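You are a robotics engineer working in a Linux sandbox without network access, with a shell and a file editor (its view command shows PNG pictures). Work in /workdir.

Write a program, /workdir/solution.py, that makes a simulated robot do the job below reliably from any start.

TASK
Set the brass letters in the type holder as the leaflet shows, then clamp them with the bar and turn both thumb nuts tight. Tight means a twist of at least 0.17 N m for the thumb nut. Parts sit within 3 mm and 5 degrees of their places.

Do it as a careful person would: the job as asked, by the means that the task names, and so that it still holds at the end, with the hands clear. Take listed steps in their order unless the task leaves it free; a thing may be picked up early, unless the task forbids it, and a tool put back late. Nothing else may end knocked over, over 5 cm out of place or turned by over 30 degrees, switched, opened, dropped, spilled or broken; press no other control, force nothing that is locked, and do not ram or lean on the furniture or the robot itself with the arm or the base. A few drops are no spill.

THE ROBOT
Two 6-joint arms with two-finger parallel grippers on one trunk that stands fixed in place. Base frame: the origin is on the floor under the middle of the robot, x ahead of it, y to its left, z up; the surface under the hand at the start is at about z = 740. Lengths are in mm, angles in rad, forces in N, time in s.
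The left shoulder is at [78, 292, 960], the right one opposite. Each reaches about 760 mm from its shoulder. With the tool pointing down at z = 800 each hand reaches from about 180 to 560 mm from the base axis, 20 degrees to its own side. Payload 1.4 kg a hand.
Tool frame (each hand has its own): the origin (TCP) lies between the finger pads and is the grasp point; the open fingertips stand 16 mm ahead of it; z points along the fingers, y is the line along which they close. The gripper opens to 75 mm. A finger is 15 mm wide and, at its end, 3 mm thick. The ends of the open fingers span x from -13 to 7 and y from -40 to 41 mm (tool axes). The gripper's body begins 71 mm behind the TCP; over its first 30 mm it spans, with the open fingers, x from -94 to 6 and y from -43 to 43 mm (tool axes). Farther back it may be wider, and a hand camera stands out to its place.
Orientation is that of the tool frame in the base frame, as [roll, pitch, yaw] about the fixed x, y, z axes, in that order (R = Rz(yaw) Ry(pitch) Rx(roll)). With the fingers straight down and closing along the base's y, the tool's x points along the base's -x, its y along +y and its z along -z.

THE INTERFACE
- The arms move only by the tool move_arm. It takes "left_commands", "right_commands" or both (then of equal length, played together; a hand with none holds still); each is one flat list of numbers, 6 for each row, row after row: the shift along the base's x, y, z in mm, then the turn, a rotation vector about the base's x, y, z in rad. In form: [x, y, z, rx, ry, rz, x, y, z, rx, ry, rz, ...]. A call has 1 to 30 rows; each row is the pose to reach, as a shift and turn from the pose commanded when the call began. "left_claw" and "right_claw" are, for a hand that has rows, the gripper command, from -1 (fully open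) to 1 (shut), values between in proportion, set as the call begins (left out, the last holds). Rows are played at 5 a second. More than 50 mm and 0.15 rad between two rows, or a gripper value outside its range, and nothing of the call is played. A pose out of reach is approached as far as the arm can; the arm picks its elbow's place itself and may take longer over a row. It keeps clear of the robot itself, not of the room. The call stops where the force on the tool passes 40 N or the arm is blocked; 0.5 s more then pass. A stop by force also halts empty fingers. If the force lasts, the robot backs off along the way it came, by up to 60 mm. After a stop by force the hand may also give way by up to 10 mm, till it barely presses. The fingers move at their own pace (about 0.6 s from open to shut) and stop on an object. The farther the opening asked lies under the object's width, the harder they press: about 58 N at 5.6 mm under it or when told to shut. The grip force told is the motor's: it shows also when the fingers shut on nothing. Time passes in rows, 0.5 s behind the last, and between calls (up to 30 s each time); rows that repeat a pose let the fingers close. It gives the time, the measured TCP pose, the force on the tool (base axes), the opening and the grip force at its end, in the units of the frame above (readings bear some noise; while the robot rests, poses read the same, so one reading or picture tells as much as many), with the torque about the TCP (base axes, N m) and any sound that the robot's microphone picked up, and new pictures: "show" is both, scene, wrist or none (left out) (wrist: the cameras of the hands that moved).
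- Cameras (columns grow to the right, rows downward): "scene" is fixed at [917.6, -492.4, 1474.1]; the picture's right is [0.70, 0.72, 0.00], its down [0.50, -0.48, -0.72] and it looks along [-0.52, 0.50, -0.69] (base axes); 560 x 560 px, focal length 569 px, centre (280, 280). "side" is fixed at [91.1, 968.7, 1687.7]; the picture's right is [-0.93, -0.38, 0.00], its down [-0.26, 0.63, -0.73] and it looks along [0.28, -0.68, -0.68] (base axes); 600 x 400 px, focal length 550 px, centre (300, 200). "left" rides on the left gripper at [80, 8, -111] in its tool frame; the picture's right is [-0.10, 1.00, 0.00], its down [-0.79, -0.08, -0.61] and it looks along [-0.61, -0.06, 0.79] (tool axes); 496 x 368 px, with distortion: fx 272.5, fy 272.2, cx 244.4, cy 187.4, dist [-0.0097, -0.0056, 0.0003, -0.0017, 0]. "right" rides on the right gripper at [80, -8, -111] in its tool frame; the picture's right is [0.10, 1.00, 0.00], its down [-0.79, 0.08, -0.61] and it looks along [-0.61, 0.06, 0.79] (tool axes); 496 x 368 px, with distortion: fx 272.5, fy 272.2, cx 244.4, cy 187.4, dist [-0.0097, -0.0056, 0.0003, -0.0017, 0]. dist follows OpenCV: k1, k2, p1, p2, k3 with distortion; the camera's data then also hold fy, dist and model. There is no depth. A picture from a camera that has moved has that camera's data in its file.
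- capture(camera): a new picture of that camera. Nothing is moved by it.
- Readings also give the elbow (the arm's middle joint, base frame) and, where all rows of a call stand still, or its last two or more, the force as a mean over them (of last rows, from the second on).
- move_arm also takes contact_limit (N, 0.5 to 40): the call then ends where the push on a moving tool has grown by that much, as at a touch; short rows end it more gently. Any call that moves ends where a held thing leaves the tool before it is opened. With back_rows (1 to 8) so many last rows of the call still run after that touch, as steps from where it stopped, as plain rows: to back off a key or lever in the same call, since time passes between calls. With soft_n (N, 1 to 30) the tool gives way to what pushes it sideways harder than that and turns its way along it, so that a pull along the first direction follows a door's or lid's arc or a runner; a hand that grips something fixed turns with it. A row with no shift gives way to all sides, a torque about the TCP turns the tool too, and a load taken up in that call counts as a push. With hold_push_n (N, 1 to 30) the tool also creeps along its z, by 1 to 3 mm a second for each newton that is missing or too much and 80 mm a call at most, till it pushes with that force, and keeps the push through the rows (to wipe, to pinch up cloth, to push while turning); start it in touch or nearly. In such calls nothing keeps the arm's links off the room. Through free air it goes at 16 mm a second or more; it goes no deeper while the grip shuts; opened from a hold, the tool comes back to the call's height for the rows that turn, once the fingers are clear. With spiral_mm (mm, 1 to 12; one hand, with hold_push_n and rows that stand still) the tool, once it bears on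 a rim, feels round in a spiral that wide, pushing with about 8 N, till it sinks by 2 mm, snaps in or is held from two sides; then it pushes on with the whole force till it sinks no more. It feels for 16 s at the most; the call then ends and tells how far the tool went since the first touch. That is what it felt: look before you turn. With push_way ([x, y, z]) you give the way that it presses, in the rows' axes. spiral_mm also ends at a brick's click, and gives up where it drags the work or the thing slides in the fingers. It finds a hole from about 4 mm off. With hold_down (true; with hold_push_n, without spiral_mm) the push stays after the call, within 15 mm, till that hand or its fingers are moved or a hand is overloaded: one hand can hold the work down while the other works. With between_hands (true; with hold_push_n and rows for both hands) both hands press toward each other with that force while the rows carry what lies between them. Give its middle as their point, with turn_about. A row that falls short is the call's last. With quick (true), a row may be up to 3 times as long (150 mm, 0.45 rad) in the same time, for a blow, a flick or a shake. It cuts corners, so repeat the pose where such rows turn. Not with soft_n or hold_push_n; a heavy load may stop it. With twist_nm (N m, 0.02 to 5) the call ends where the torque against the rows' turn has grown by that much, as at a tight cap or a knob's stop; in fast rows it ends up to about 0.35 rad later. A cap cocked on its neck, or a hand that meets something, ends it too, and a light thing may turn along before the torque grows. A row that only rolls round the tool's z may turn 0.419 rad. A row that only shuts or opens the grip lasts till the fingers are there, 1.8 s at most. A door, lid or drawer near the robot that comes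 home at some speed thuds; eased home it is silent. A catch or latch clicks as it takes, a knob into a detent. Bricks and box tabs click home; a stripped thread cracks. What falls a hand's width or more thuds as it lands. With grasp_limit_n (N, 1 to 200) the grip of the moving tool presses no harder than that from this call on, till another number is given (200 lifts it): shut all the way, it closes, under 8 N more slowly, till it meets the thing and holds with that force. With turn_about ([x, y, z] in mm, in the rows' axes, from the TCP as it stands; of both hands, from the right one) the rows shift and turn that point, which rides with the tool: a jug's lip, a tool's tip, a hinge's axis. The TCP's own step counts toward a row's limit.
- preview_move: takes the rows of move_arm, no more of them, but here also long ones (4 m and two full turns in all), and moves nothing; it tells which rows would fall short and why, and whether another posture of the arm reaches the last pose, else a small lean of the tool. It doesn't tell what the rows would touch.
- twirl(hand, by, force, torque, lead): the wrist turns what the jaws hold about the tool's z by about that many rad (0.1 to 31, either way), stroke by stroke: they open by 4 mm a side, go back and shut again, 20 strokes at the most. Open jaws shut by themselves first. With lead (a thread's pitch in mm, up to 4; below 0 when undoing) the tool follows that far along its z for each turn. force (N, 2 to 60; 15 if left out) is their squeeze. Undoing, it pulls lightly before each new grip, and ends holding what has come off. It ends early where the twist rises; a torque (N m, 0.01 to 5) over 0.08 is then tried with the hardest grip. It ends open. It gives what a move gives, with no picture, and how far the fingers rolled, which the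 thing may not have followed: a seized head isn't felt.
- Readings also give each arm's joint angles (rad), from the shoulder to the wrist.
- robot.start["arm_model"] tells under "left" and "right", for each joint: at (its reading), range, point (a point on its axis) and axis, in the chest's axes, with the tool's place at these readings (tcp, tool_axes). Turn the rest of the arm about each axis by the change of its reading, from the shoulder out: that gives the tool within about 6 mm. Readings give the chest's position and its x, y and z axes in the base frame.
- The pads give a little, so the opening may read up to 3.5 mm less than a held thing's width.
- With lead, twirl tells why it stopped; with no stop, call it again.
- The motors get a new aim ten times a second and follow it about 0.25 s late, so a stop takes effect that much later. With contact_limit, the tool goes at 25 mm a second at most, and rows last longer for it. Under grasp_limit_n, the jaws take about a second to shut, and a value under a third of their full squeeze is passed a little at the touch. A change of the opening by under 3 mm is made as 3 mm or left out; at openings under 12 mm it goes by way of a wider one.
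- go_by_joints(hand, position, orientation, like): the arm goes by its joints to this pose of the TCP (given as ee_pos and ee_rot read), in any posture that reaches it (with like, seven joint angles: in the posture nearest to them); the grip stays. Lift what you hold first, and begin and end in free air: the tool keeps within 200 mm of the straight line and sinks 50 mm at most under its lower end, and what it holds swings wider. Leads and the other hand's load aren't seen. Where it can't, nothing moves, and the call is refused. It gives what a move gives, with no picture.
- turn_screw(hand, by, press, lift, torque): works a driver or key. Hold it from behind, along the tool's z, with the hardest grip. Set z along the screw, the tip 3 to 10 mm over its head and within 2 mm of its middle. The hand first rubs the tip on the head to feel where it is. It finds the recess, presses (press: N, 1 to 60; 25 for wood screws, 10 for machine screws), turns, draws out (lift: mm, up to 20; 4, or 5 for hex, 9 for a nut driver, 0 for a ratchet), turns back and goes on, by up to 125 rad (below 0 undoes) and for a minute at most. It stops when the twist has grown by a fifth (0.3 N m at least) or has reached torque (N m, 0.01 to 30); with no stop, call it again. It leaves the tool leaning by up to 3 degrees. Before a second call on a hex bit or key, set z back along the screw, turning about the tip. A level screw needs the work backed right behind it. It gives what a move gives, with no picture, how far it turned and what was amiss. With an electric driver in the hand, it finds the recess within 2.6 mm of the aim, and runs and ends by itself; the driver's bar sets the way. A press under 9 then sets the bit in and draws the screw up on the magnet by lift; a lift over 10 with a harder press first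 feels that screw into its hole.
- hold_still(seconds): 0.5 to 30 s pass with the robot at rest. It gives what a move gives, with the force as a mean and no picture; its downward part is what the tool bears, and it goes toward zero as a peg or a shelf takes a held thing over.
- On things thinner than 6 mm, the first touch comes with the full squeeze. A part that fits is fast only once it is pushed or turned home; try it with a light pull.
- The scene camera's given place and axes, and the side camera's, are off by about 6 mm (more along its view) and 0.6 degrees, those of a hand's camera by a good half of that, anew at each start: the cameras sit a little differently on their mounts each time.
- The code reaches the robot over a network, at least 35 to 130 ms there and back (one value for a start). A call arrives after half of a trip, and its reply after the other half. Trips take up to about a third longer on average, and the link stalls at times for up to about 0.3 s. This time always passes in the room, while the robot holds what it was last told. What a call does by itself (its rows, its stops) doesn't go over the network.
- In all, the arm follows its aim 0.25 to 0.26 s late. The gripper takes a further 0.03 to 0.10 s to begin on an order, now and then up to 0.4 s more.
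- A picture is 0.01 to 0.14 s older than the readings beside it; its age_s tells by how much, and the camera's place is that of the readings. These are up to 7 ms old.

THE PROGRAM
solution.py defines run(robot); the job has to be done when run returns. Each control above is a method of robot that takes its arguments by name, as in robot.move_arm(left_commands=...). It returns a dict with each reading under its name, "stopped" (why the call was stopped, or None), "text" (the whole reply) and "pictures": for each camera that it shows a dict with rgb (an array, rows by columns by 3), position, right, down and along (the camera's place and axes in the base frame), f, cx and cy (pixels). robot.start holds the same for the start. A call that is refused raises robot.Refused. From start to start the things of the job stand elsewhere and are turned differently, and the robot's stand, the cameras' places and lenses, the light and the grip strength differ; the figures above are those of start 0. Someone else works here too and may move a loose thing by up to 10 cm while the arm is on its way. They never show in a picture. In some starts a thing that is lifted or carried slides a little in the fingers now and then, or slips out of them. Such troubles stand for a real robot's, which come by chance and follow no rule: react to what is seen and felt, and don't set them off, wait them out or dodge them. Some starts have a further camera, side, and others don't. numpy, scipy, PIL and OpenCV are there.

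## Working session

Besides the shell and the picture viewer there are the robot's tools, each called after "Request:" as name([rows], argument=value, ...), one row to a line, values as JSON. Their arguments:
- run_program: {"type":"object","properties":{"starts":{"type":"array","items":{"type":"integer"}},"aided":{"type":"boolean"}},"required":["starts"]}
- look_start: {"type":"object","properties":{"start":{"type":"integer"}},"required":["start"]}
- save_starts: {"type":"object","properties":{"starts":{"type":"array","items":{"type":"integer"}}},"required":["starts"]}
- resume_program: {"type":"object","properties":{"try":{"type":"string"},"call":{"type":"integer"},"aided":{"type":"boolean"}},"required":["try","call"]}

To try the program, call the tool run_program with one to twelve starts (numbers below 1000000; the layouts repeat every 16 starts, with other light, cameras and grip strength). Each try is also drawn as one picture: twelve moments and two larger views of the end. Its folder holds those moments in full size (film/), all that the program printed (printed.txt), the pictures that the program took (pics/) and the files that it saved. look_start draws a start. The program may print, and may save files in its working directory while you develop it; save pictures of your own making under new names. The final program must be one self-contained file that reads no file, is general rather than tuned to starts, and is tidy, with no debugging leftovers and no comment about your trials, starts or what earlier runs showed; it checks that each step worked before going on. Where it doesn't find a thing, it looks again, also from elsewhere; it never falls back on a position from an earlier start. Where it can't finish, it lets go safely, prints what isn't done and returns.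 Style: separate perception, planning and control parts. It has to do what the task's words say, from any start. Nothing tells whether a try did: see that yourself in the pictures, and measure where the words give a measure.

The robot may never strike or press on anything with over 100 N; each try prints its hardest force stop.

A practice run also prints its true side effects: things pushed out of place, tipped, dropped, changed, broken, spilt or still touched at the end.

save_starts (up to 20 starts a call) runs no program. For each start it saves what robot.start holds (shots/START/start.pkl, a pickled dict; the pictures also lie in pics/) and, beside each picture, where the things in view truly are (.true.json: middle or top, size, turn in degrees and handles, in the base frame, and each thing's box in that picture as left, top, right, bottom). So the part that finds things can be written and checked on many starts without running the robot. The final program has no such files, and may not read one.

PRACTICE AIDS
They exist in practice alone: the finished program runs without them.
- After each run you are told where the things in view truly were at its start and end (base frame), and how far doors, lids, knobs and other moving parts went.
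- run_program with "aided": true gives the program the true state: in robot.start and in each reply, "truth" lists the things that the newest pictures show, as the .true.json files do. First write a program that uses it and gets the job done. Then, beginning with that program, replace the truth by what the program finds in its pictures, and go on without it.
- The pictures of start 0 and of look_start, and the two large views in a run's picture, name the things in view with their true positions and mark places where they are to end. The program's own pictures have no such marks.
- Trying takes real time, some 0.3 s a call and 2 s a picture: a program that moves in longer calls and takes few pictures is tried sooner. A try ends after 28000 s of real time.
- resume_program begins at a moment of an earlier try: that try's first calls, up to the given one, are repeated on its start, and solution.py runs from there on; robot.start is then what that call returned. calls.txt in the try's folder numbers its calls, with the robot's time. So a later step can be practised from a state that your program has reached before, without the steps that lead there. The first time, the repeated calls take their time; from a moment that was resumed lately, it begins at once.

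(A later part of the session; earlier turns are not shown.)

```bash
cd /workdir && cat src/45_world.py
```

```text
# ======================================================================================
# Perception: keeping track of the parts
# ======================================================================================


@dataclass(eq=False)
class Thing:
    """A loose part. While its face has not been read, its kind is a guess from its outline."""

    kind: str
    pose: np.ndarray
    read: bool = False
    sure: bool = False  # its face was read in a close and clear view
    grain: float = 9.0  # mm a pixel in the view that gave its pose
    seen: int = 0  # the number of the view that last showed it
    looks: int = 0
    done: bool = False
    views: list = field(default_factory=list)
    barred: list = field(default_factory=list)  # hands and grasps that failed on it where it is

    @property
    def middle(self):
        return carry(self.pose, SHAPES[self.kind].middle)

    @property
    def upright(self):
        return self.pose[2, 2] > 0.99

    def solids(self):
        return [box(self.pose, low, high) for low, high in SHAPES[self.kind].boxes]


class World:
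    """What the program believes about the table."""

    def __init__(self, start):
        self.chains = {side: Chain(start, side) for side in SIDES}
        mounts = {}
        for side in SIDES:
            turn = Rotation.from_euler("xyz", start[f"{side}_ee_rot"]).as_rotvec()
            mounts[side] = inv(pose(start[f"{side}_ee_pos"], turn)) @ camera_pose(start["pictures"][side])
        self.calibration = Calibration(self.chains, mounts)
        self.things = []
        self.views = 0
        self.lost = None  # where a part last went missing
        self.doubt = False  # a part that was set may have been upset since

    @property
    def holder(self):
        return self.calibration.fixture(0)

    def pieces(self):
        return [piece for thing in self.things for piece in pieces_of(thing.kind, thing.pose)]

    def walls(self):
        """The tall things that stand still."""
        return robot_solids(self.chains) + (leaflet_solids(self.holder) if self.calibration.known[0] else [])

    def space(self, without=(), holder=True):
        solids = self.walls()
        if self.calibration.known[0] and holder:
            solids.append(box(self.holder, (-HOLDER_HALF[0], -HOLDER_HALF[1], 0), (*HOLDER_HALF, SPINE)))
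            solids += [box(self.holder, (-3, y - 3, 0), (3, y + 3, STUD_TOP)) for y in (-STUD_Y, STUD_Y)]
        for index in (1, 2):
            if self.calibration.known[index]:
                solids.append(box(self.calibration.fixture(index), (*np.negative(TRAY_HALF), 0), (*TRAY_HALF, FELT - TABLE)))
        if self.calibration.known[2]:
            solids += [box(self.calibration.fixture(2), (x - 6, -100, 0), (x + 6, -50, 16)) for x in (-60, 60)]
        return Space(solids + [solid for thing in self.things if thing not in without for solid in thing.solids()])

    def grounds(self, point):
        """The heights of the level tops that a part with its middle over this point may rest on."""
        local = abs(carry(inv(self.holder), point))[:2]
        if (local < HOLDER_HALF).all():
            return [TABLE + FLOOR, TABLE + RAIL] if local[1] < ROWS[0][2] else [TABLE + RAIL]
        for index in (1, 2):
            local = abs(carry(inv(self.calibration.fixture(index)), point))[:2]
            if self.calibration.known[index] and (local < TRAY_HALF).all():
                return [FELT]
        return [TABLE]

    def may_lean(self, point):
        """Whether there is anything round a point for a nut to lean on."""
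        ring = point + carry(spin(Z, np.arange(12) * np.pi / 6), 17 * X)
        ring[:, 2] = min(self.grounds(spot)[0] for spot in ring) + 4
        own = [thing for thing in self.things if norm((thing.middle - point)[:2]) < 14]
        return self.space(own).clearance(np.eye(4), np.c_[ring, np.zeros(12)]) < 3

    def on_table(self, points):
        local = (points - self.holder[:3, 3]) @ self.holder[:3, :3]
        behind = (local[..., 0] > 146) & (abs(local[..., 1] + 38) < 215)
        return (local[..., 0] > -235) & (local[..., 0] < 260) & (abs(local[..., 1]) < 560) & ~behind

    def in_sight(self, view, point):
        """Whether a point lies over the table, with no wall between it and the camera."""
        for place, half in self.walls():
            eye, end = carry(inv(place), np.array([view.eye, point]))
            enter, leave = passage(eye[None], end - eye, -half, half)
            if max(enter[0], 0) < min(leave[0], 1):
                return False
        return bool(self.on_table(point))

    def masks(self, view, point, thing=None):
        """The pixels that other things hide in front of a point, and those that they take up at all."""
        others = [other for other in self.things if other is not thing and other.kind != "lump"
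                  and (other.kind == "bar" or unit(other.middle - view.eye) @ unit(point - view.eye) > 0.9)]
        nearer = [other for other in others if other.kind != "bar"
                  and norm((other.middle - view.eye)[:2]) < norm((point - view.eye)[:2])]
        paint = lambda things, grow: view.paint([p for t in things for p in pieces_of(t.kind, t.pose)], grow)
        return view.hidden | paint(nearer, 0), view.hidden | paint(others, 2)

    def lower(self, view, kind, place, height):
        """Move a part along the line of sight till its lowest corner is at this height."""
        ray = carry(place, SHAPES[kind].middle * (1, 1, 1.6)) - view.eye
        return shifted(place, ray * (height - carry(place, SHAPES[kind].corners)[:, 2].min()) / min(ray[2], -1.0))

    def refine(self, view, kind, place, masks, face=True):
        """Fit a part freely; if it then nearly rests on a level top, make it rest there."""
        fit = fit_part(view, kind, place, FREE, masks, face=face)
        ups = RESTS[:, 2, :3] @ fit.pose[:3, :3].T
        up = ups[np.argmax(ups[:, 2])]
        low = carry(fit.pose, SHAPES[kind].corners)[:, 2].min()
        vague = 1 + 2 * (kind == "nut")  # a disc tells little of its distance and its tilt
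        if up[2] < np.cos((7 + 3 * vague) * DEG) and (kind != "nut" or self.may_lean(place[:3, 3])):
            for height in (TABLE, FELT):  # it leans on something, with its lowest corner on the ground
                laid = self.lower(view, kind, fit.pose, height)
                foot = min(carry(laid, SHAPES[kind].corners), key=lambda corner: corner[2])
                if abs(height - low) < 6 * vague ** 1.4 and height in self.grounds(foot):
                    fit.pose = laid
                    break
            return fit
        centre = pose(SHAPES[kind].middle * (1, 1, 1.6))
        place = nudge(fit.pose @ centre, np.r_[0, 0, 0, np.cross(up, Z)]) @ inv(centre)
        for height in sorted((TABLE, TABLE + FLOOR, FELT, TABLE + RAIL), key=lambda height: abs(height - low)):
            laid = self.lower(view, kind, place, height)
            close = abs(height - low) < 0.03 * vague * norm(laid[:3, 3] - view.eye) + 2
            if close and height in self.grounds(carry(laid, SHAPES[kind].middle)):
                return fit_part(view, kind, laid, LEVEL, masks, (2, 2, 2), face)
        return fit

    def read(self, view, faces, reach, turns, masks, kinds=tuple(WIDTHS), least=0.935):
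        """The best fit of a glyph or a nut near any of these poses of a face; None if nothing fits."""
        guesses = [guess for place in faces if face_sight(view, place)[0] > 0.35
                   for guess in read_face(view, place, reach, kinds, turns, masks[0])[:4] if guess[1] > 0.55]
        fits = [self.refine(view, kind, place, masks) for kind, _, place in guesses]

        def holds(fit):  # a clear glyph needs no outline, and a clear outline makes up for a dull glyph
            if fit.kind == "nut":
                return fit.face > least and not fit.outline < 0.45
            if fit.outline < 0.15:
                return fit.face > min(least + 0.2, 0.99 if fit.kind == "I" else 0.97)
            return fit.face > least - 0.04 * (fit.outline > 0.7 and self.grain(view, fit.pose) < 1.25)

        fits = [fit for fit in fits if holds(fit) and cover(view, fit.kind, fit.pose, masks)[0] > 0.15]
        return max(fits, key=lambda fit: evidence(fit.kind, fit.face), default=None)

    def guess(self, view, thing, masks):
        """The lying block or tilted nut whose outline agrees best with all close views of a thing."""
        ground = self.grounds(thing.middle)[-1]
        laid = lambda kind, rest, yaws, z=ground: [
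            (kind, place) for place in resting(kind, spin(Z, np.multiply(yaws, DEG)) @ rest, thing.middle, z)]
        lying = [guess for kind in "ILTV" for rest in RESTS[[1, 3]] for guess in laid(kind, rest, range(0, 360, 15))]
        on_face = [guess for kind in "ILTV" for guess in laid(kind, RESTS[5], range(0, 180, 20))]
        nuts = laid("nut", RESTS[0], [0]) + laid("nut", RESTS[1], range(0, 180, 20))
        if self.may_lean(thing.middle):
            nuts += [guess for tilt in (22, 38) for guess in laid("nut", spin(X, tilt * DEG), range(0, 360, 30), TABLE)]
        guesses = [(thing.kind, thing.pose)] * (thing.kind != "lump") + match_outlines(view, lying, 14, masks[1])[:7]
        flip = lambda kind, place: nudge(place @ pose(SHAPES[kind].middle), np.pi * np.eye(6)[5]) @ pose(-SHAPES[kind].middle)
        guesses += [(kind, flip(kind, place)) for kind, place in guesses[:4]]
        guesses += match_outlines(view, on_face, 14, masks[1])[:2] + match_outlines(view, nuts, 14, masks[1])[:5]
        thing.views = thing.views[-3:] + [view]
        all_masks, scored = [self.masks(seen, thing.middle, thing) for seen in thing.views], []
        for kind, place in guesses:
            scores = []
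            for seen, seen_masks in zip(thing.views, all_masks):
                fit = fit_part(seen, kind, place, LEVEL, seen_masks, (4, 2, 2), face=False)
                scores.append(agreement(seen, fit, seen_masks))
                place = fit.pose
            scored.append((np.mean(scores), kind, place))
        return sorted(scored, key=lambda entry: -entry[0])

    def identify(self, view, thing):
        """Try to tell what an unread thing is."""
        masks, ground = self.masks(view, thing.middle, thing), self.grounds(thing.middle)[-1]
        under = lambda height: pose(view.on_level(view.project(thing.middle), ground + 0.6 * height) * (1, 1, 0) + ground * Z)
        fit = self.read(view, [under(NUT_HEIGHT)], 14, [0], masks, ("nut",))
        fit = fit or self.read(view, [under(TYPE_HEIGHT)], 18, np.arange(0, 360, 15) * DEG, masks)
        if not fit and norm(thing.middle - view.eye) < 240:
            guesses = self.guess(view, thing, masks)
            ends = [place @ end for _, kind, place in guesses[:4] if kind != "nut" and abs(place[2, 2]) < 0.5
                    for end in (np.eye(4), pose(BODY_HEIGHT * Z, np.pi * X))]
            fit = self.read(view, ends, 8, np.arange(4) * np.pi / 2, masks)
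            nuts = [place for _, kind, place in guesses[:3] if kind == "nut"]
            fit = fit or self.read(view, nuts, 6, [0], masks, ("nut",))
            score, thing.kind, thing.pose = guesses[0]
            if not fit and score > max([0.65] + [other + 0.12 for other, kind, _ in guesses if kind != "nut"]):
                fit = self.refine(view, "nut", thing.pose, masks, face=False)  # no block is that round
            if score < 0.5:
                thing.kind, thing.pose = "lump", resting("lump", RESTS[0], thing.middle, ground)
        if fit:
            self.take(thing, view, fit)

    def take(self, thing, view, fit):
        thing.kind, thing.pose, thing.read, thing.views = fit.kind, fit.pose, True, []
        thing.grain, thing.seen = self.grain(view, fit.pose), self.views
        thing.sure |= thing.grain < 1.1 and fit.face > 0.96

    @staticmethod
    def grain(view, place):
        return norm(place[:3, 3] - view.eye) / view.focal[0] / max(face_sight(view, place)[0], 0.3) ** 0.5

    def follow(self, view, thing):
        """Check a known thing against a view. Tells whether it is still there."""
        masks = self.masks(view, thing.middle, thing)
        inside, _, showing = cover(view, thing.kind, thing.pose, masks)
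        if showing < 0.8:
            return True
        if inside < 0.08:
            return False
        if thing.done:
            return True
        if not thing.read:
            self.identify(view, thing)
            thing.seen = self.views
            return True
        grain, cosine = self.grain(view, thing.pose), face_sight(view, thing.pose)[0]
        if cosine > 0.4 and grain < 1.3:
            block = thing.kind in WIDTHS
            kinds = tuple(WIDTHS) if block and not thing.sure and grain < 1.1 * thing.grain else (thing.kind,)
            fit = self.read(view, [thing.pose], 6, [0], masks, kinds, 0.68 if block and thing.sure else 0.935)
            better = grain < max(1.3 * thing.grain, 0.8)
            if fit and fit.face > 0.85 and (better or norm(fit.pose[:3, 3] - thing.pose[:3, 3]) > 5):
                self.take(thing, view, fit)
            if fit or block:
                return bool(fit) or showing < 0.97 or cosine < 0.6
        if (thing.kind == "nut" or not thing.upright) and norm(thing.middle - view.eye) < 220:
            fit = self.refine(view, thing.kind, thing.pose, masks, face=False)
            if fit.outline > 0.55:
                thing.pose, thing.seen = fit.pose, self.views
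            return not fit.outline < 0.25
        return True

    def discover(self, view):
        """Add the brass in a view that no known thing explains."""
        tried = []
        rims = view.paint([carry(self.calibration.fixture(index), rim) for index in (1, 2) for rim in TRAY_RIMS], 2)
        for _ in range(20):
            known = view.paint(self.pieces() + tried, 4)
            loose = ((view.brass > 0.6) & ~view.glare & (known == 0) & (view.hidden == 0)).astype(np.uint8)
            loose = cv2.morphologyEx(cv2.morphologyEx(loose, cv2.MORPH_OPEN, np.ones((2, 2))), cv2.MORPH_CLOSE, np.ones((5, 5)))
            depth = cv2.distanceTransform(np.pad(loose, 1), cv2.DIST_L2, 3)[1:-1, 1:-1]
            count, labels, stats, centres = cv2.connectedComponentsWithStats(loose)
            blobs = []
            for label in range(1, count):
                own = depth * (labels == label)
                core = np.argwhere(own > 0.7 * own.max())[:, ::-1]
                pixel = core[np.argmin(norm(core - centres[label]))]
                point = view.on_level(pixel, TABLE + 18)
                scale = norm(point - view.eye) / view.focal[0]
                if (own.max() * scale > 4.5 and 130 < stats[label, 4] * scale ** 2 < 5000 and scale < 1.35
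                        and rims[labels == label].mean() < 0.85  # bright wood is nearly as yellow as brass
                        and unit(view.eye - point)[2] > 0.55 and self.in_sight(view, point)):
                    blobs.append((scale, point))
            blobs = [blob for blob in blobs if all(norm((blob[1] - thing.middle)[:2]) > 14 for thing in self.things)]
            if not blobs:
                return
            point = min(blobs, key=lambda blob: blob[0])[1]
            thing = Thing("lump", resting("lump", RESTS[0], point, self.grounds(point)[-1]), seen=self.views)
            tried += pieces_of(thing.kind, thing.pose)
            self.things.append(thing)
            self.identify(view, thing)
            self.merge(thing)
            if thing in self.things:
                tried.pop()

    def find_bar(self, views):
        """Search views for a bright strip with the bar's outline."""
        steel = lambda rgb: np.minimum(rgb.min(-1), 170) / 170 * ~is_blue(rgb)
        on_tray = lambda points: (abs(carry(inv(self.calibration.fixture(2)), points)[..., :2]) < TRAY_HALF).all(-1)
        masks = [view.hidden for view in views]
        for near, height in ((on_tray, FELT + 8), (self.on_table, FELT), (self.on_table, TABLE + RAIL + 12)):
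            tried = []
            for _ in range(3):
                fresh = lambda points: near(points) & np.all([depth_in(points, solid) > 0 for solid in tried], 0)
                found, _ = find_patch(views, steel, np.array(BAR_HALF), height + BAR_HEIGHT, 3.0, fresh, range(0, 180, 3))
                place = pose((*found[:2], height), found[2] * Z)
                tried.append(box(place, (-25, -160, -50), (25, 160, 50)))
                place = fit_edges(views, masks, BAR_SIDES, place, [9, 0, 6, 0.03, 0.003, 0.06], (12, 8, 5))[0]
                fit = fit_bar(views, masks, place, [3, 0, 3, 0.01, 0.001, 0.02], 2, 40)
                if fit.outline > 0.66 and not fit.face < 0.2:
                    self.things = [thing for thing in self.things if thing.kind != "bar"] + [Thing("bar", fit.pose, True)]
                    return self.things[-1]
        return None

    def follow_bar(self, view, bar):
        """Check the bar against a view. Tells whether it is still there."""
        mask = view.hidden | view.paint([piece for thing in self.things if thing is not bar and thing.middle[2] > bar.middle[2]
                                         for piece in pieces_of(thing.kind, thing.pose)], 1)
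        if view.shows(view.project(carry(bar.pose, BAR_SIDES.points)), mask).mean() < 0.35:
            return True
        return not fit_bar([view], [mask], bar.pose, [2, 0, 2, 0.005, 0.001, 0.02], 7, 0).outline < 0.4

    def holes(self, bar):
        """Where the bar's holes are in the holder, the right one first."""
        holes = carry(inv(self.holder) @ bar.pose, STUDS)
        return holes[np.argsort(holes[:, 1])]

    def locate_bar(self, bar, pairs):
        """Place the bar by its holes, from views of each of its ends. Tells whether both were found."""
        holes = [find_bar_end(views, bar.pose, hole) if views else None for views, hole in zip(pairs, STUDS)]
        if any(hole is None for hole in holes) or abs(norm(holes[1] - holes[0]) - 2 * STUD_Y) > 5:
            return False
        for hole in holes:
            by_stud = norm((carry(self.holder, STUDS) - hole)[:, :2]).min() < 20
            levels = TABLE + np.array([BAR_SEAT, STUD_TOP] if by_stud else [0, FELT - TABLE, RAIL, FLOOR + TYPE_HEIGHT])
            level = levels[np.argmin(abs(levels - hole[2]))]
            hole[2] = level if abs(level - hole[2]) < 5 else hole[2]
        bar.pose = bar_between(*holes)
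        return True

    def nut_height(self, view, end):
        """The height of the underside of a nut on a stud; None if the view shows no nut there."""
        masks, spread = (view.hidden, view.hidden), np.diag([0.5, 0.5, 5, 0, 0, 0])
        fits = [fit_part(view, "nut", self.holder @ pose(STUDS[end] + height * Z), spread, masks, (5, 3, 2, 2), False)
                for height in np.arange(CLAMPED - 2, STUD_TOP + 2, 3)]
        fit = max(fits, key=lambda fit: agreement(view, fit, masks))
        return fit.pose[2, 3] - TABLE if agreement(view, fit, masks) > 0.5 else None

    def find_held(self, view, thing):
        """Where a held part sits between the fingers; None if it does not show.

        The picture tells little along the line of sight, so the grasp is trusted unless the part has clearly slid.
        """
        axes, masks = np.kron(np.eye(2), view.tool[:3, :3]), (view.hidden, view.hidden)
        snug = axes * [0.8, 0.3, 0.8, 0.006, 0.015, 0.006]
        slid = np.c_[axes * [1.5, 0.3, 1.5, 0.006, 0.08, 0.006], axes[:, [0, 2]] @ axes[2, [0, 2]] * 4]
        if thing.kind == "bar":
            fit = fit_bar([view], [view.hidden], thing.pose, [0.3, 0, 1, 0.03, 0.003, 0.006], 0, 20)
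            return fit if fit.outline > 0.5 else None
        if not thing.read:
            return None
        if thing.kind == "nut":  # in the hand's shadow its bore hardly shows
            fits = [fit_part(view, "nut", thing.pose, snug, masks, (5, 3, 2, 2), False)]
            fits += [fit_part(view, "nut", shifted(thing.pose, -drop * Z), slid, masks, (5, 3, 2, 2), False) for drop in (0, 5)]
            fit = max(fits, key=lambda fit: agreement(view, fit, masks) + 0.15 * (fit is fits[0]))
            return fit if fit.outline > 0.25 and cover(view, "nut", fit.pose, masks)[0] > 0.6 else None
        shows = lambda fit: fit.face > 0.88 or (fit.outline > 0.4 and not fit.face < 0.7)
        fit = fit_part(view, thing.kind, thing.pose, snug, masks, (5, 3, 2, 2))
        if shows(fit) and norm(gap(fit.pose, thing.pose)[:3]) < 2.5:
            return fit
        starts = [thing.pose]
        if face_sight(view, thing.pose)[0] > 0.35:
            starts.append(read_face(view, thing.pose, 9, (thing.kind,), [0], view.hidden)[0][2])
        fits = [fit_part(view, thing.kind, start, slid, masks, (8, 5, 3, 2, 2)) for start in starts]
        fit = max(fits, key=lambda fit: np.nan_to_num(fit.face) + 0.1 * np.nan_to_num(fit.outline))
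        return fit if shows(fit) else None

    def pinpoint(self, view, thing):
        """A thing's pose as it stands to the camera of this view, trusting the picture more than the heights."""
        if thing.kind == "bar":
            fit = fit_bar([view], [view.hidden], thing.pose, [2, 0, 0, 0, 0, 0.007], 4, 6)
            return fit.pose if fit.outline > 0.6 else thing.pose
        masks = self.masks(view, thing.middle, thing)
        fit = fit_part(view, thing.kind, thing.pose, np.diag([4, 4, 1.5, 0.01, 0.01, 0.08]), masks, (3, 2, 2),
                       thing.read and thing.kind != "nut")
        return fit.pose if fit.face > 0.8 or fit.outline > 0.5 else thing.pose

    def on_holder(self, thing):
        """Whether a part reaches over the holder, or stands hard by its slots."""
        points = abs(carry(inv(self.holder) @ thing.pose, SHAPES[thing.kind].points))
        return bool((points[:, :2] < np.add(HOLDER_HALF, (4, 0))).all(1).any())

    def stud_under(self, thing):
        """The end at whose stud a part seems to sit; None if it is at neither."""
        near = norm(carry(inv(self.holder), thing.middle) - STUDS - THREAD_TOP * Z) < 25
        return int(np.argmax(near)) if near.any() else None

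    def stands(self, view, kind, place):
        """Whether a view shows this letter within the tolerance of this pose."""
        if face_sight(view, place)[0] < 0.35:
            return False
        _, likeness, found = read_face(view, place, 6, (kind,), [0], view.hidden)[0]
        fit = fit_part(view, kind, found, LEVEL, (view.hidden, 1 + view.hidden), (2, 2, 2))
        error = gap(fit.pose, place)
        return fit.face > 0.85 and norm(error[:3]) < 2.8 and norm(error[3:]) < 5 * DEG

    def crowded(self, place, kind):
        """Whether a part at this pose would meet another."""
        points = carry(place, SHAPES[kind].points)
        return any(depth_in(points, solid).min() < 4 for thing in self.things for solid in thing.solids())

    def settled(self, thing):
        """The pose to which a part falls that was let go on an edge."""
        turn = shifted(thing.pose, -thing.pose[:3, 3])
        if thing.kind == "nut":
            return resting("nut", RESTS[0], thing.middle, self.grounds(thing.middle)[0])
        ups = RESTS[:, 2, :3] @ turn[:3, :3].T
        axis = np.cross(ups[np.argmax(ups[:, 2])], Z)
        fallen = thing.middle + 17 * np.cross(axis, Z)
        return resting(thing.kind, spin(unit(axis), np.arcsin(norm(axis))) @ turn, fallen, self.grounds(fallen)[0])

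    def merge(self, thing):
        """Of things that take up the same place, keep one that is set, or else this one."""
        clashes = lambda a, b: b.kind != "bar" and norm(a.middle - b.middle) < (23 if "lump" in (a.kind, b.kind) else 13)
        if any(other.done and clashes(thing, other) for other in self.things):
            self.things.remove(thing)
        else:
            reach = lambda other: 22 if other.kind == "lump" and thing.read else 11
            self.things = [other for other in self.things if other is thing or other.done or other.kind == "bar"
                           or norm((other.middle - thing.middle)[:2]) > reach(other)]

    def observe(self, view):
        """Bring the things up to date with a view."""
        self.views += 1
        for thing in sorted(self.things, key=lambda thing: (not thing.read, norm(thing.middle - view.eye))):
            near = norm(thing.middle - view.eye) < 370 and unit(view.eye - thing.middle)[2] > 0.35
            if thing not in self.things or not near or thing.kind == "bar" and (thing.done or self.on_holder(thing)):
                continue
            if view.shows(view.project(thing.middle)) and self.in_sight(view, thing.middle):
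                there = self.follow_bar(view, thing) if thing.kind == "bar" else self.follow(view, thing)
                if thing.done:
                    self.doubt |= not there
                elif not there:
                    self.things.remove(thing)
                    self.lost = thing.middle if thing.read else self.lost
                elif thing.seen == self.views:
                    self.merge(thing)
        self.discover(view)
```

```bash
cd /workdir && cat src/35_fit.py && cat dev/rec.py e4.py
```

```text
# ======================================================================================
# Perception: reading and fitting single parts
# ======================================================================================


def pieces_of(kind, place):
    return [carry(place, piece) for piece in SHAPES[kind].pieces]


@lru_cache(maxsize=4000)
def draw_face(kind, slant, blur):
    """The top and the walls of a face's relief as seen aslant, and the grid on which they are given."""
    slant, top = np.array(slant), ink(kind)
    level, relief = (NUT_HEIGHT, 0.0) if kind == "nut" else (TYPE_HEIGHT, TYPE_HEIGHT - BODY_HEIGHT)
    walls = np.max([np.roll(top, np.round(slant * relief * k / 3 / GRAIN).astype(int), (0, 1)) for k in range(4)], 0)
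    span = np.arange(-12, 13) * GRAIN / blur
    offsets = grid(span, span)
    kernel = np.exp(-0.5 * ((offsets @ inv(np.eye(2) + np.outer(slant, slant))) * offsets).sum(1))
    drawn = cv2.filter2D(np.dstack([top, walls - top]), -1, (kernel / kernel.sum()).reshape(len(span), -1))
    half = (7.5, 7.5) if kind == "nut" else (BODY_DEPTH / 2 - 1.4, WIDTHS[kind] / 2 - 1.4)
    xs, ys = (3 * (np.arange(-int(h / CELL), int(h / CELL) + 1) + round(s * relief / CELL)) for h, s in zip(half, slant))
    drawn = drawn[np.ix_((xs + SHEET).clip(0, 2 * SHEET), (ys + SHEET).clip(0, 2 * SHEET))]
    return drawn[..., 0], drawn[..., 1], grid(xs * GRAIN, ys * GRAIN, [level]).astype(np.float32)


def face_sight(view, place):
    """How a view sees the face of a part: the cosine, the slant, and the blur in mm."""
    sight = carry(inv(place), view.eye) - 25 * Z
    slant = np.round(10 * sight[:2] / max(sight[2], 0.25 * norm(sight))) / 10
    return unit(sight)[2], tuple(slant), round(0.95 * norm(sight) / view.focal[0], 1)


def evidence(kind, likeness):
    """How strongly a likeness speaks for a kind; a narrow glyph explains less than a wide one."""
    return -np.log(1.03 - max(likeness, 0) ** 2) * WIDTHS.get(kind, 18.0) ** 0.5


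def read_face(view, place, reach, kinds, turns, hidden=None):
    """Search the plane of a face for glyphs. Gives for each kind its likeness and pose, the best first."""
    span = np.arange(-int((reach + 14) / CELL), int((reach + 14) / CELL) + 1) * CELL
    plane = grid(span, span, [NUT_HEIGHT if "nut" in kinds else TYPE_HEIGHT])
    best = {kind: (kind, -1.0, place) for kind in kinds}
    for frame in place @ spin(Z, np.asarray(turns, float)):
        pixels = view.project(carry(frame, plane))
        patch = view.sample(view.shine, pixels).reshape(len(span), -1)
        unseen = cv2.blur((~view.shows(pixels, hidden)).reshape(patch.shape).astype(np.float32), (19, 19)) > 0.15
        for kind in kinds:
            top, walls, points = draw_face(kind, *face_sight(view, frame)[1:])
            score = cv2.matchTemplate(patch, top + 0.5 * walls, cv2.TM_CCOEFF_NORMED)
            i, j = np.array(top.shape) // 2
            xs, ys = span[i:-i] - points[:, 0].mean(), span[j:-j] - points[:, 1].mean()
            score[unseen[i:-i, j:-j] | (np.hypot(xs[:, None], ys) > reach)] = -1
            row, column = np.unravel_index(np.argmax(score), score.shape)
            if score[row, column] > best[kind][1]:
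                best[kind] = kind, float(score[row, column]), frame @ pose((xs[row], ys[column], 0))
    return sorted(best.values(), key=lambda entry: -evidence(*entry[:2]))


def face_equations(view, kind, place, hidden):
    """The likeness of a face, and points on it with their misfits, slopes and weights; None if it is not seen."""
    cosine, slant, blur = face_sight(view, place)
    if cosine < 0.25:
        return None
    top, walls, local = draw_face(kind, slant, blur)
    blur /= cosine ** 0.5
    inset = np.c_[local[:, :2] - local[0, :2], local[-1, :2] - local[:, :2]]
    rim = np.exp(-0.5 * ((inset + 0.5) / (blur + 0.2)) ** 2)  # stray light from the face's four edges
    points = carry(place, local)
    pixels = view.project(points)
    seen = view.shows(pixels, hidden)
    if seen.mean() < 0.65:
        return None
    top, walls, local, rim, points, pixels = (a[seen] for a in (top.ravel(), walls.ravel(), local, rim, points, pixels))
    values = view.sample(view.shine, pixels).astype(float)
    gains = np.linalg.lstsq(np.c_[top, walls, top ** 0, rim], values, rcond=1e-3)[0]
    shade = top + walls * np.clip(gains[1] / max(gains[0], 1), 0, 0.9)
    lit = np.c_[shade, top ** 0, shade[:, None] * local[:, :2]]
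    model = lit @ np.linalg.lstsq(lit, values, rcond=1e-3)[0] if kind == "nut" else shade  # a nut's sheen is uneven
    likeness = float(np.corrcoef(model + 1e-4 * shade, values + 1e-4 * shade)[0, 1] * np.sign(gains[0]) ** (kind == "nut"))
    gradient = np.stack([view.sample(view.shine, pixels + d) - view.sample(view.shine, pixels - d)
                         for d in np.eye(2) / 2], -1)
    centre = carry(place, SHAPES[kind].middle)
    rows = np.einsum("ni,nij->nj", (gradient[:, None] @ view.slope(points))[:, 0], lever(points - centre))
    basis = np.linalg.qr(np.c_[lit, rim])[0]
    rest, rows = values - basis @ (basis.T @ values), rows - basis @ (basis.T @ rows)
    noise = rest.std() + 1e-3
    return likeness, rest, rows, trust(rest, 4 * noise) * (0.25 / blur / noise) ** 2


def passage(origins, ways, low, high):
    """Where lines enter and leave a box; they miss it if they would leave before they enter."""
    ends = np.sort((np.array([low, high])[:, None] - origins) / (ways + 1e-9), 0)
    return ends[0].max(-1), ends[1].min(-1)


def silhouette(view, kind, place):
    """The edges along which a part stands out from its background."""
    shape = SHAPES[kind]
    sight = unit(carry(inv(place), view.eye) - shape.points)
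    first, second = (sight * shape.first).sum(1), (sight * shape.second).sum(1)
    keep = first * second < 0
    if kind in WIDTHS:  # a block's face is dark, and brass behind brass shows no edge
        keep &= (shape.points[:, 2] < BODY_HEIGHT - 0.01) | (sight[:, 2] < 0)
    outward = unit(shape.first * abs(second)[:, None] + shape.second * abs(first)[:, None])
    if kind in WIDTHS:
        for low, high in shape.boxes:
            keep &= np.greater(*passage(shape.points + 0.5 * outward, sight, low, high))
    return Outline(shape.points - 0.4 * outward, shape.along, outward, np.full(len(keep), BRASS))[keep].at(place)


@dataclass
class Fit:
    """A part's pose in a view, with how well its face and its outline agree there (NaN: not seen)."""

    kind: str
    pose: np.ndarray
    face: float
    outline: float


FREE = np.diag([6, 6, 6, 0.2, 0.2, 0.2])
LEVEL = np.diag([6, 6, 0, 0, 0, 0.2])


def fit_part(view, kind, place, spread, masks=(None, None), reaches=(4, 3, 2, 2, 2), face=True):
    """Refine a part's pose from its face and its outline.

    The columns of spread are the steps, about the part's middle, by which the pose may be off.
    The masks hold the pixels that cannot show the face, and those that cannot show the outline.
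    """
    middle = pose(SHAPES[kind].middle)
    start, z = place @ middle, np.zeros(spread.shape[1])
    axis = np.r_[0, 0, 0, place[:3, 2]] * (kind == "nut")  # a nut's turn about its own axis does not show
    spread = spread - np.outer(axis, axis @ spread)
    for reach in reaches:
        outline = silhouette(view, kind, place)
        expected = view.shows(view.project(outline.points), masks[1]).sum()
        good, found, normal = view.trace(outline, reach, masks[1])
        misfit, slope = view.misfit(outline.points[good], found[good], normal[good])
        rows = np.einsum("ni,nij->nj", slope, lever(outline.points[good] - carry(place, SHAPES[kind].middle)))
        parts = [(misfit, rows, trust(misfit, max(1.2, reach / 1.5)) / 1.5 ** 2)]
        glyph = face_equations(view, kind, place, masks[0]) if face else None
        residual, rows, weight = map(np.concatenate, zip(*parts, *([glyph[1:]] if glyph else [])))
        rows = rows @ spread
        z = z - np.linalg.solve(rows.T @ (rows * weight[:, None]) + np.eye(len(z)), rows.T @ (weight * residual) + z)
        place = nudge(start, spread @ z) @ inv(middle)
    share = trust(misfit, 2.0).sum() / expected if expected > 10 else np.nan
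    return Fit(kind, place, glyph[0] if glyph else np.nan, share)


def cover(view, kind, place, masks):
    """How much of a part's picture is brass, how much of a band round it, and how much of it shows."""
    body = view.paint(pieces_of(kind, place))
    band = (cv2.dilate(body, np.ones((7, 7), np.uint8)) > body) & (masks[1] == 0)
    inside = (body > 0) & (masks[0] == 0)
    showing = view.shows(view.project(carry(place, SHAPES[kind].points)), masks[0]).mean()
    return view.brass[inside].sum() / max(inside.sum(), 1), view.brass[band].sum() / max(band.sum(), 1), showing


def agreement(view, fit, masks):
    """How well the brass in a view agrees with a fit; a block's face is to be mostly dark."""
    face, glaring = 0 * view.hidden, 0.0
    if fit.kind in WIDTHS and face_sight(view, fit.pose)[0] > 0.15:
        face = view.paint([carry(fit.pose, grid([-9, 9], np.multiply([-0.5, 0.5], WIDTHS[fit.kind]), [BODY_HEIGHT]))])
        shown = face > masks[0]
        glaring = max(view.brass[shown].sum() / (shown.sum() + 30) - 0.65, 0)
    inside, round_it, _ = cover(view, fit.kind, fit.pose, (masks[0] | face, masks[1]))
    return (np.nan_to_num(fit.outline) + inside - round_it - glaring) / 2


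def match_outlines(view, guesses, reach, blocked):
    """Shift each guess (kind, pose) over the table to where its picture covers the brass best; best first."""
    centre = view.project(carry(guesses[0][1], SHAPES[guesses[0][0]].middle))
    scale = view.focal[0] / norm(guesses[0][1][:3, 3] - view.eye)
    small, large = int(24 * scale) + 4, int((24 + reach) * scale) + 4
    window = lambda image, half: cv2.getRectSubPix(image, (2 * half + 1,) * 2, tuple(map(float, np.round(centre))))
    votes = window(((2 * view.brass - 1) * (blocked == 0)).astype(np.float32), large)
    found = []
    for kind, place in guesses:
        body = window(view.paint(pieces_of(kind, place)), small)
        band = cv2.dilate(body, np.ones((5, 5), np.uint8)) - body
        score = cv2.matchTemplate(votes, (body - 0.5 * band).astype(np.float32), cv2.TM_CCORR)
        shift = np.array(np.unravel_index(np.argmax(score), score.shape))[::-1] - (large - small)
        middle = carry(place, SHAPES[kind].middle)
        found.append((score.max(), kind, shifted(place, view.on_level(view.project(middle) + shift, middle[2]) - middle)))
    return [entry[1:] for entry in sorted(found, key=lambda entry: -entry[0])]


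def edge_support(views, masks, edges, shifts):
    """For each shift of some edges, how well those in the views run along them: up to 1, NaN if they are not seen."""
    total = count = 0
    for view, mask in zip(views, masks):
        outline = edges.seen_from(view.eye)
        pixels = view.project(outline.points + shifts[:, None])
        along = unit((view.slope(outline.points) @ outline.along[..., None])[..., 0])
        across, lengthwise = (norm(view.sample(view.rgb, pixels + way) - view.sample(view.rgb, pixels - way))
                              for way in (along[:, ::-1] * (1, -1), along))
        seen = view.shows(pixels, mask)
        total, count = total + ((across - lengthwise) / (across + lengthwise + 15) * seen).sum(1), count + seen.sum(1)
    return np.where(count > 9, total / np.maximum(count, 0.4 * (edges.kind != STEEL_FOOT).sum()), np.nan)


def fit_edges(views, masks, edges, place, spread, reaches):
    """Refine the pose of a body's edges in several views at once. Gives it and the share of them that was found.

    The spread of the pose is given in the body's own axes.
    """
    z, start, spread = np.zeros(6), place, np.kron(np.eye(2), place[:3, :3]) * spread
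    for reach in reaches:
        parts, expected = [], 0
        for view, mask in zip(views, masks):
            outline = edges.at(place).seen_from(view.eye)
            expected += view.shows(view.project(outline.points), mask).sum()
            good, found, normal = view.trace(outline, reach, mask)
            misfit, slope = view.misfit(outline.points[good], found[good], normal[good])
            parts.append((misfit, np.einsum("ni,nij->nj", slope, lever(outline.points[good] - place[:3, 3]))))
        misfit, rows = map(np.concatenate, zip(*parts))
        rows, weight = rows @ spread, trust(misfit, max(1.0, reach / 1.5))
        z = z - np.linalg.solve(rows.T @ (rows * weight[:, None]) + np.eye(6), rows.T @ (weight * misfit) + z)
        place = nudge(start, spread @ z)
    return place, trust(misfit, 2.0).sum() / expected if expected > 20 else np.nan


def fit_bar(views, masks, place, spread, reach, slide):
    """Slide the bar across and along itself to where its sides, and its ends and holes show. These count as its face."""
    def slid(edges, way, span):
        shifts = np.outer(np.arange(-span, span + 0.1, 0.5), way)
        support = edge_support(views, masks, edges.at(place), shifts)
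        best = np.argmax(np.nan_to_num(support) - 0.002 * norm(shifts))
        return shifted(place, shifts[best] * (support[best] > 0.3)), support[best]

    place = slid(BAR_SIDES, place[:3, 0], reach)[0]
    place, share = fit_edges(views, masks, BAR_SIDES, place, spread, (3, 3, 2, 2))
    place, support = slid(BAR_MARKS, place[:3, 1], slide)
    return Fit("bar", place, support, share)


def find_bar_end(views, place, hole):
    """Search views from two sides for one end of the bar, near where a pose has it. Gives its hole, or None."""
    masks, middle = [view.hidden for view in views], pose(-hole)
    sides, marks = (edges[norm(edges.points - hole) < 30].at(middle) for edges in (BAR_SIDES, BAR_MARKS))
    place = place @ pose(hole)
    across = grid(np.arange(-18, 18.1, 0.75), [0], np.arange(-21, 21.1, 1.5)) @ place[:3, :3].T
    support = np.nan_to_num(edge_support(views, masks, sides.at(place), across))
    best = np.argsort(-support)[:40]
    along = np.outer(np.arange(-30, 30.1, 0.75), place[:3, 1])
    shifts = (across[best, None] + along).reshape(-1, 3)
    total = np.repeat(support[best], len(along)) + np.nan_to_num(edge_support(views, masks, marks.at(place), shifts))
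    place = shifted(place, shifts[np.argmax(total)])
    place, share = fit_edges(views, masks, sides + marks, place, [1.5, 1.5, 2, 0.01, 0.01, 0.02], (2, 2, 2))
    DBG.append((total.max(), support.max(), share))
    return place[:3, 3] if total.max() > 1.0 and share > 0.75 else None
DBG=[]


# ---- dev only
import pickle,time,traceback
np.set_printoptions(precision=1,suppress=True,linewidth=190)
REC=[];TAG=[''];W=[];STATES={};VERBOSE=[False]
import builtins
LOG=[]
def print(*a):
    s=' '.join(map(str,a))
    if not LOG:LOG.append(open('log.txt','w'))
    LOG[0].write(s+'\n');LOG[0].flush()
    if s.startswith(('END','Not done','The type is','DEV')):builtins.print(s[:130])
class Proxy:
    def __init__(s,robot,n=0):s.r=robot;s.start=robot.start;s.Refused=robot.Refused;s.n=n;s.clock=robot.start.get('clock',0)
    def __getattr__(s,name):
        def call(**k):
            s.n+=1
            try:r=getattr(s.r,name)(**k)
            except s.Refused as e:print('     REFUSED',name,e);raise
            s.clock=r.get('clock',s.clock)
            if name=='preview_move' and 'every row is in reach' not in r['text']:print('     preview:',r['text'][:60],'...',r['text'][r['text'].find('('):][:90])
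            if any(x in r.get('text','') for x in ('sound','heard','crack','thud')):print('     SOUND',[l for l in r['text'].split('\n') if any(x in l for x in ('sound','heard','crack','thud'))])
            if r.get('stopped'):print('     STOPPED',r['stopped'])
            return r
        return call
_pic=Hand.picture
def _picture(self):
    p=_pic(self);REC.append(dict(side=self.side,pic={k:v for k,v in p.items() if k!='rgb'},png=cv2.imencode('.png',p['rgb'])[1],q=self.q.copy(),lash=self.lash.copy(),opening=self.opening,tag=TAG[0],t=self.reply['clock'],
      held=self.held and (self.held.kind,self.hold.copy()),things=[(t.kind,t.pose.copy(),t.read,t.done,t.grain) for t in W[0].world.things] if W else []));return p
Hand.picture=_picture
_loc=Calibration.locate
def _locate(self,view,*a,**k):
    n=_loc(self,view,*a,**k);REC[-1].update(camera=view.camera,tool=view.tool,n=n,x=self.x.copy());return n
Calibration.locate=_locate
_init=Scout.__init__
def _i(self,robot):
    _init(self,robot);W[:]=[self]
Scout.__init__=_i
def clock():return W[0].robot.clock
GOAL=[None]
def where(hand):
    A=W[0].world.holder[:3,:3];g=gap(hand.tool@hand.hold,GOAL[0]);return '%s %s F%s'%(g[:3]@A,g[3:]@A/DEG,np.array(hand.reply[hand.side+'_force']))
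def _trace(cls,name):
    f=getattr(cls,name)
    def g(self,*a,**k):
        r=f(self,*a,**k)
        if GOAL[0] is not None and self.held:print('       %-7s'%name,where(self))
        return r
    setattr(cls,name,g)
_trace(Hand,'go');_trace(Hand,'press')
_look=Scout.look
def _l(self,hand,*a,**k):
    h0=hand.hold;t0=hand.tool;v=_look(self,hand,*a,**k)
    if VERBOSE[0]:
        s='     look #%d %s t%.0f n%d jump %s'%(len(REC)-1,hand.side[0],clock(),v.support,gap(hand.tool,t0)[:3])
        if hand.held:s+=' held '+('%s f%.2f o%.2f'%(gap(hand.hold,h0)*[1,1,1,57,57,57],v.held.face,v.held.outline) if v.held else 'UNSEEN')
        print(s)
    return v
Scout.look=_l
def name(t):return '%s%s(%d,%d,%d%s)'%(t.kind,'!' if t.sure else '' if t.read else '?',*t.middle.round(),'' if t.upright else ' t%.0f'%(np.arccos(np.clip(t.pose[2,2],-1,1))/DEG))
def things():return ' '.join(name(t) for t in W[0].world.things if not t.done)
def _log(cls,fn,text,goal=None):
    f=getattr(cls,fn)
    def g(self,*a,**k):
        print('  %s %s  [t%.0f c%d]'%(fn.replace('take_hold','pick'),text(self,*a,**k),clock(),self.robot.n))
        if goal:GOAL[0]=goal(self,*a,**k)
        try:return f(self,*a,**k)
        finally:
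            if goal:GOAL[0]=None
    setattr(cls,fn,g)
_log(Worker,'take_hold',lambda s,m,*a:'%s %s w%.0f cost %.1f %s'%(name(m.thing),m.side,m.width,m.cost,'last' if m.last else ''))
_log(Worker,'put',lambda s,h,t:'%s tilt %.0f'%(t[:3,3],np.arccos(np.clip(t[2,2],-1,1))/DEG))
_log(Worker,'seat',lambda s,h,g,l:h.held.kind,lambda s,h,g,l:g)
_log(Scout,'inspect',lambda s,t:name(t))
for fn in ('recover','proofread','search'):_log(Job,fn,lambda s:things() if fn=='search' else '')
_log(Job,'make_room',lambda s,t:name(t))
_st=World.stands
def _stands(self,view,kind,place):
    r=_st(self,view,kind,place);_,l,f=read_face(view,place,6,(kind,),[0],view.hidden)[0];fit=fit_part(view,kind,f,LEVEL,(view.hidden,1+view.hidden),(2,2,2))
    g=gap(fit.pose,place);print('     stands',kind,r,'%.2f'%fit.face,(g[:3]@self.holder[:3,:3])[:2],'%.1f'%(g[5]/DEG));return r
World.stands=_stands
def pack(w):
    T=list(w.world.things);tp=lambda t:{k:v for k,v in t.__dict__.items() if k!='views'}
    return pickle.dumps(dict(cal={k:v for k,v in w.calibration.__dict__.items() if k!='chains'},things=[tp(t) for t in T],
      job={k:v for k,v in w.__dict__.items() if k not in('robot','world','calibration','hands','rows','nuts')},nuts=[T.index(n) if n in T else None for n in w.nuts],rows=[[T.index(b) for b in r if b in T] for r in w.rows],
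      hands={s:{k:v for k,v in h.__dict__.items() if k not in('robot','chain','calibration','reply','held')} for s,h in w.hands.items()}))
def restore(robot,path,call):
    D=pickle.load(open('/workdir/runs/'+path+'/rec.pkl','rb'));S=pickle.loads(D['states'][call])
    p=Proxy(robot,call);p.start=D['start'];w=Job(p);w.calibration.__dict__.update(S['cal'])
    w.world.things=[Thing(**t) for t in S['things']];w.__dict__.update({k:v for k,v in S['job'].items() if k!='places'});w.surveyed=True;w.rows=[[w.world.things[i] for i in r] for r in S['rows']]
    w.nuts=[None if i is None else w.world.things[i] for i in S.get('nuts',[None,None])]
    for s,h in w.hands.items():h.__dict__.update(S['hands'][s])
    return w
_adv=Job.advance
def _advance(self):
    STATES[self.robot.n]=pack(self);TAG[0]='work';VERBOSE[0]=self.surveyed
    if len(STATES)==2:print('survey done t%.0f'%clock(),self.calibration.x[60:]);print(things())
    return _adv(self)
Job.advance=_advance
def dump(w):
    cal={k:v for k,v in w.calibration.__dict__.items() if k!='chains'};STATES[w.robot.n]=pack(w)
    pickle.dump(dict(start=dict(w.robot.start),rec=REC,cal=cal,states=STATES),open('rec.pkl','wb'))
    print('END t%.0f call %d mishaps %d rows'%(clock(),w.robot.n,w.mishaps),[''.join(b.kind for b in r) for r in w.rows],things())
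def state(hand,ref=None,tag=''):
    H=W[0].world.holder;r=hand.reply;s=hand.side;p=inv(H)@hand.tool@(hand.hold if hand.held else np.eye(4))
    lag=gap(hand.aim,hand.chain.tool(hand.q+hand.SAG))
    print('    %-8s t%.0f p%s yaw %.1f F%s M%s lag%s %s op%.1f g%.0f %s'%(tag,clock(),p[:3,3],heading(p[:3,0])/DEG,np.array(r[s+'_force']),r[s+'_ft_torque'],lag[:3],lag[3:]/DEG,hand.opening,r[s+'_grip_force'],r.get('sound') or ''))

_log(Worker,'lay_bar',lambda s,h,g:'',lambda s,h,g:g)
_log(Worker,'lower_bar_end',lambda s,m,e:e)
_log(Worker,'start_nut',lambda s,h,k,g:'%s %.0f'%(k.side,k.angle/DEG))
_log(Job,'seek_bar',lambda s:'')
_w=where
def where(hand):
    if hand.held.kind!='bar':return _w(hand)
    h=W[0].world.holes(Thing('bar',hand.tool@hand.hold))-STUDS;return '%s %s F%s'%(h[0],h[1],np.array(hand.reply[hand.side+'_force']))
def _after(cls,fn,text):
    f=getattr(cls,fn)
    def g(self,*a,**k):
        r=f(self,*a,**k);print('     %s %s'%(fn,text(self,r,*a)));return r
    setattr(cls,fn,g)
_after(World,'locate_bar',lambda s,r,b,v:'%s %s %s'%(r,(s.holes(b)-STUDS).ravel(),b.middle))
_fbe=find_bar_end
def find_bar_end(v,p,h):
    r=_fbe(v,p,h);print('     bar end #%d'%(len(REC)-1),r,'%.2f %.2f %.2f'%DBG[-1]);return r
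_after(Hand,'is_caught',lambda s,r,*a:r)
_after(Groping,'sank',lambda s,r,a,b:'%s %s'%(r,b))
_after(World,'nut_height',lambda s,r,*a:r and '%.1f'%r)
_after(Worker,'pull_tight',lambda s,r,h,k,z:'%.2f read %s tilt %.0f angle %.0f'%(r,' '.join('%.2f'%x for x in TW[-14:]),np.arccos(-k.pinch[2,2])/DEG,k.angle/DEG))
TW=[];_tw=Hand.twist
def _twist(s):TW.append(_tw(s));return TW[-1]
Hand.twist=_twist
_after(Worker,'turn',lambda s,r,h,k,z:'  h%.1f M%.2f lag %.1f F%s g%.0f %s t%.0f'%(z,_tw(h),gap(h.aim,h.chain.tool(h.q))[5]/DEG,np.array(h.reply[h.side+'_force']),h.reply[h.side+'_grip_force'],'SOUND '+h.reply['text'][:300] if 'sound' in h.reply['text'] or 'hear' in h.reply['text'] else '',clock()))
LIMIT=[3500]
class Limit(BaseException):pass
_adv2=Job.advance
def _advance2(self):
    if clock()>LIMIT[0] or self.mishaps>24:raise Limit('dev limit')
    try:return _adv2(self)
    except (Interrupted,self.robot.Refused):raise
    except Exception:print('BUG',traceback.format_exc()[-900:]);raise
Job.advance=_advance2
def go(w):
    try:w.run()
    except Limit:print('DEV LIMIT')
    finally:dump(w)
def run(robot):go(Job(Proxy(robot)))
```

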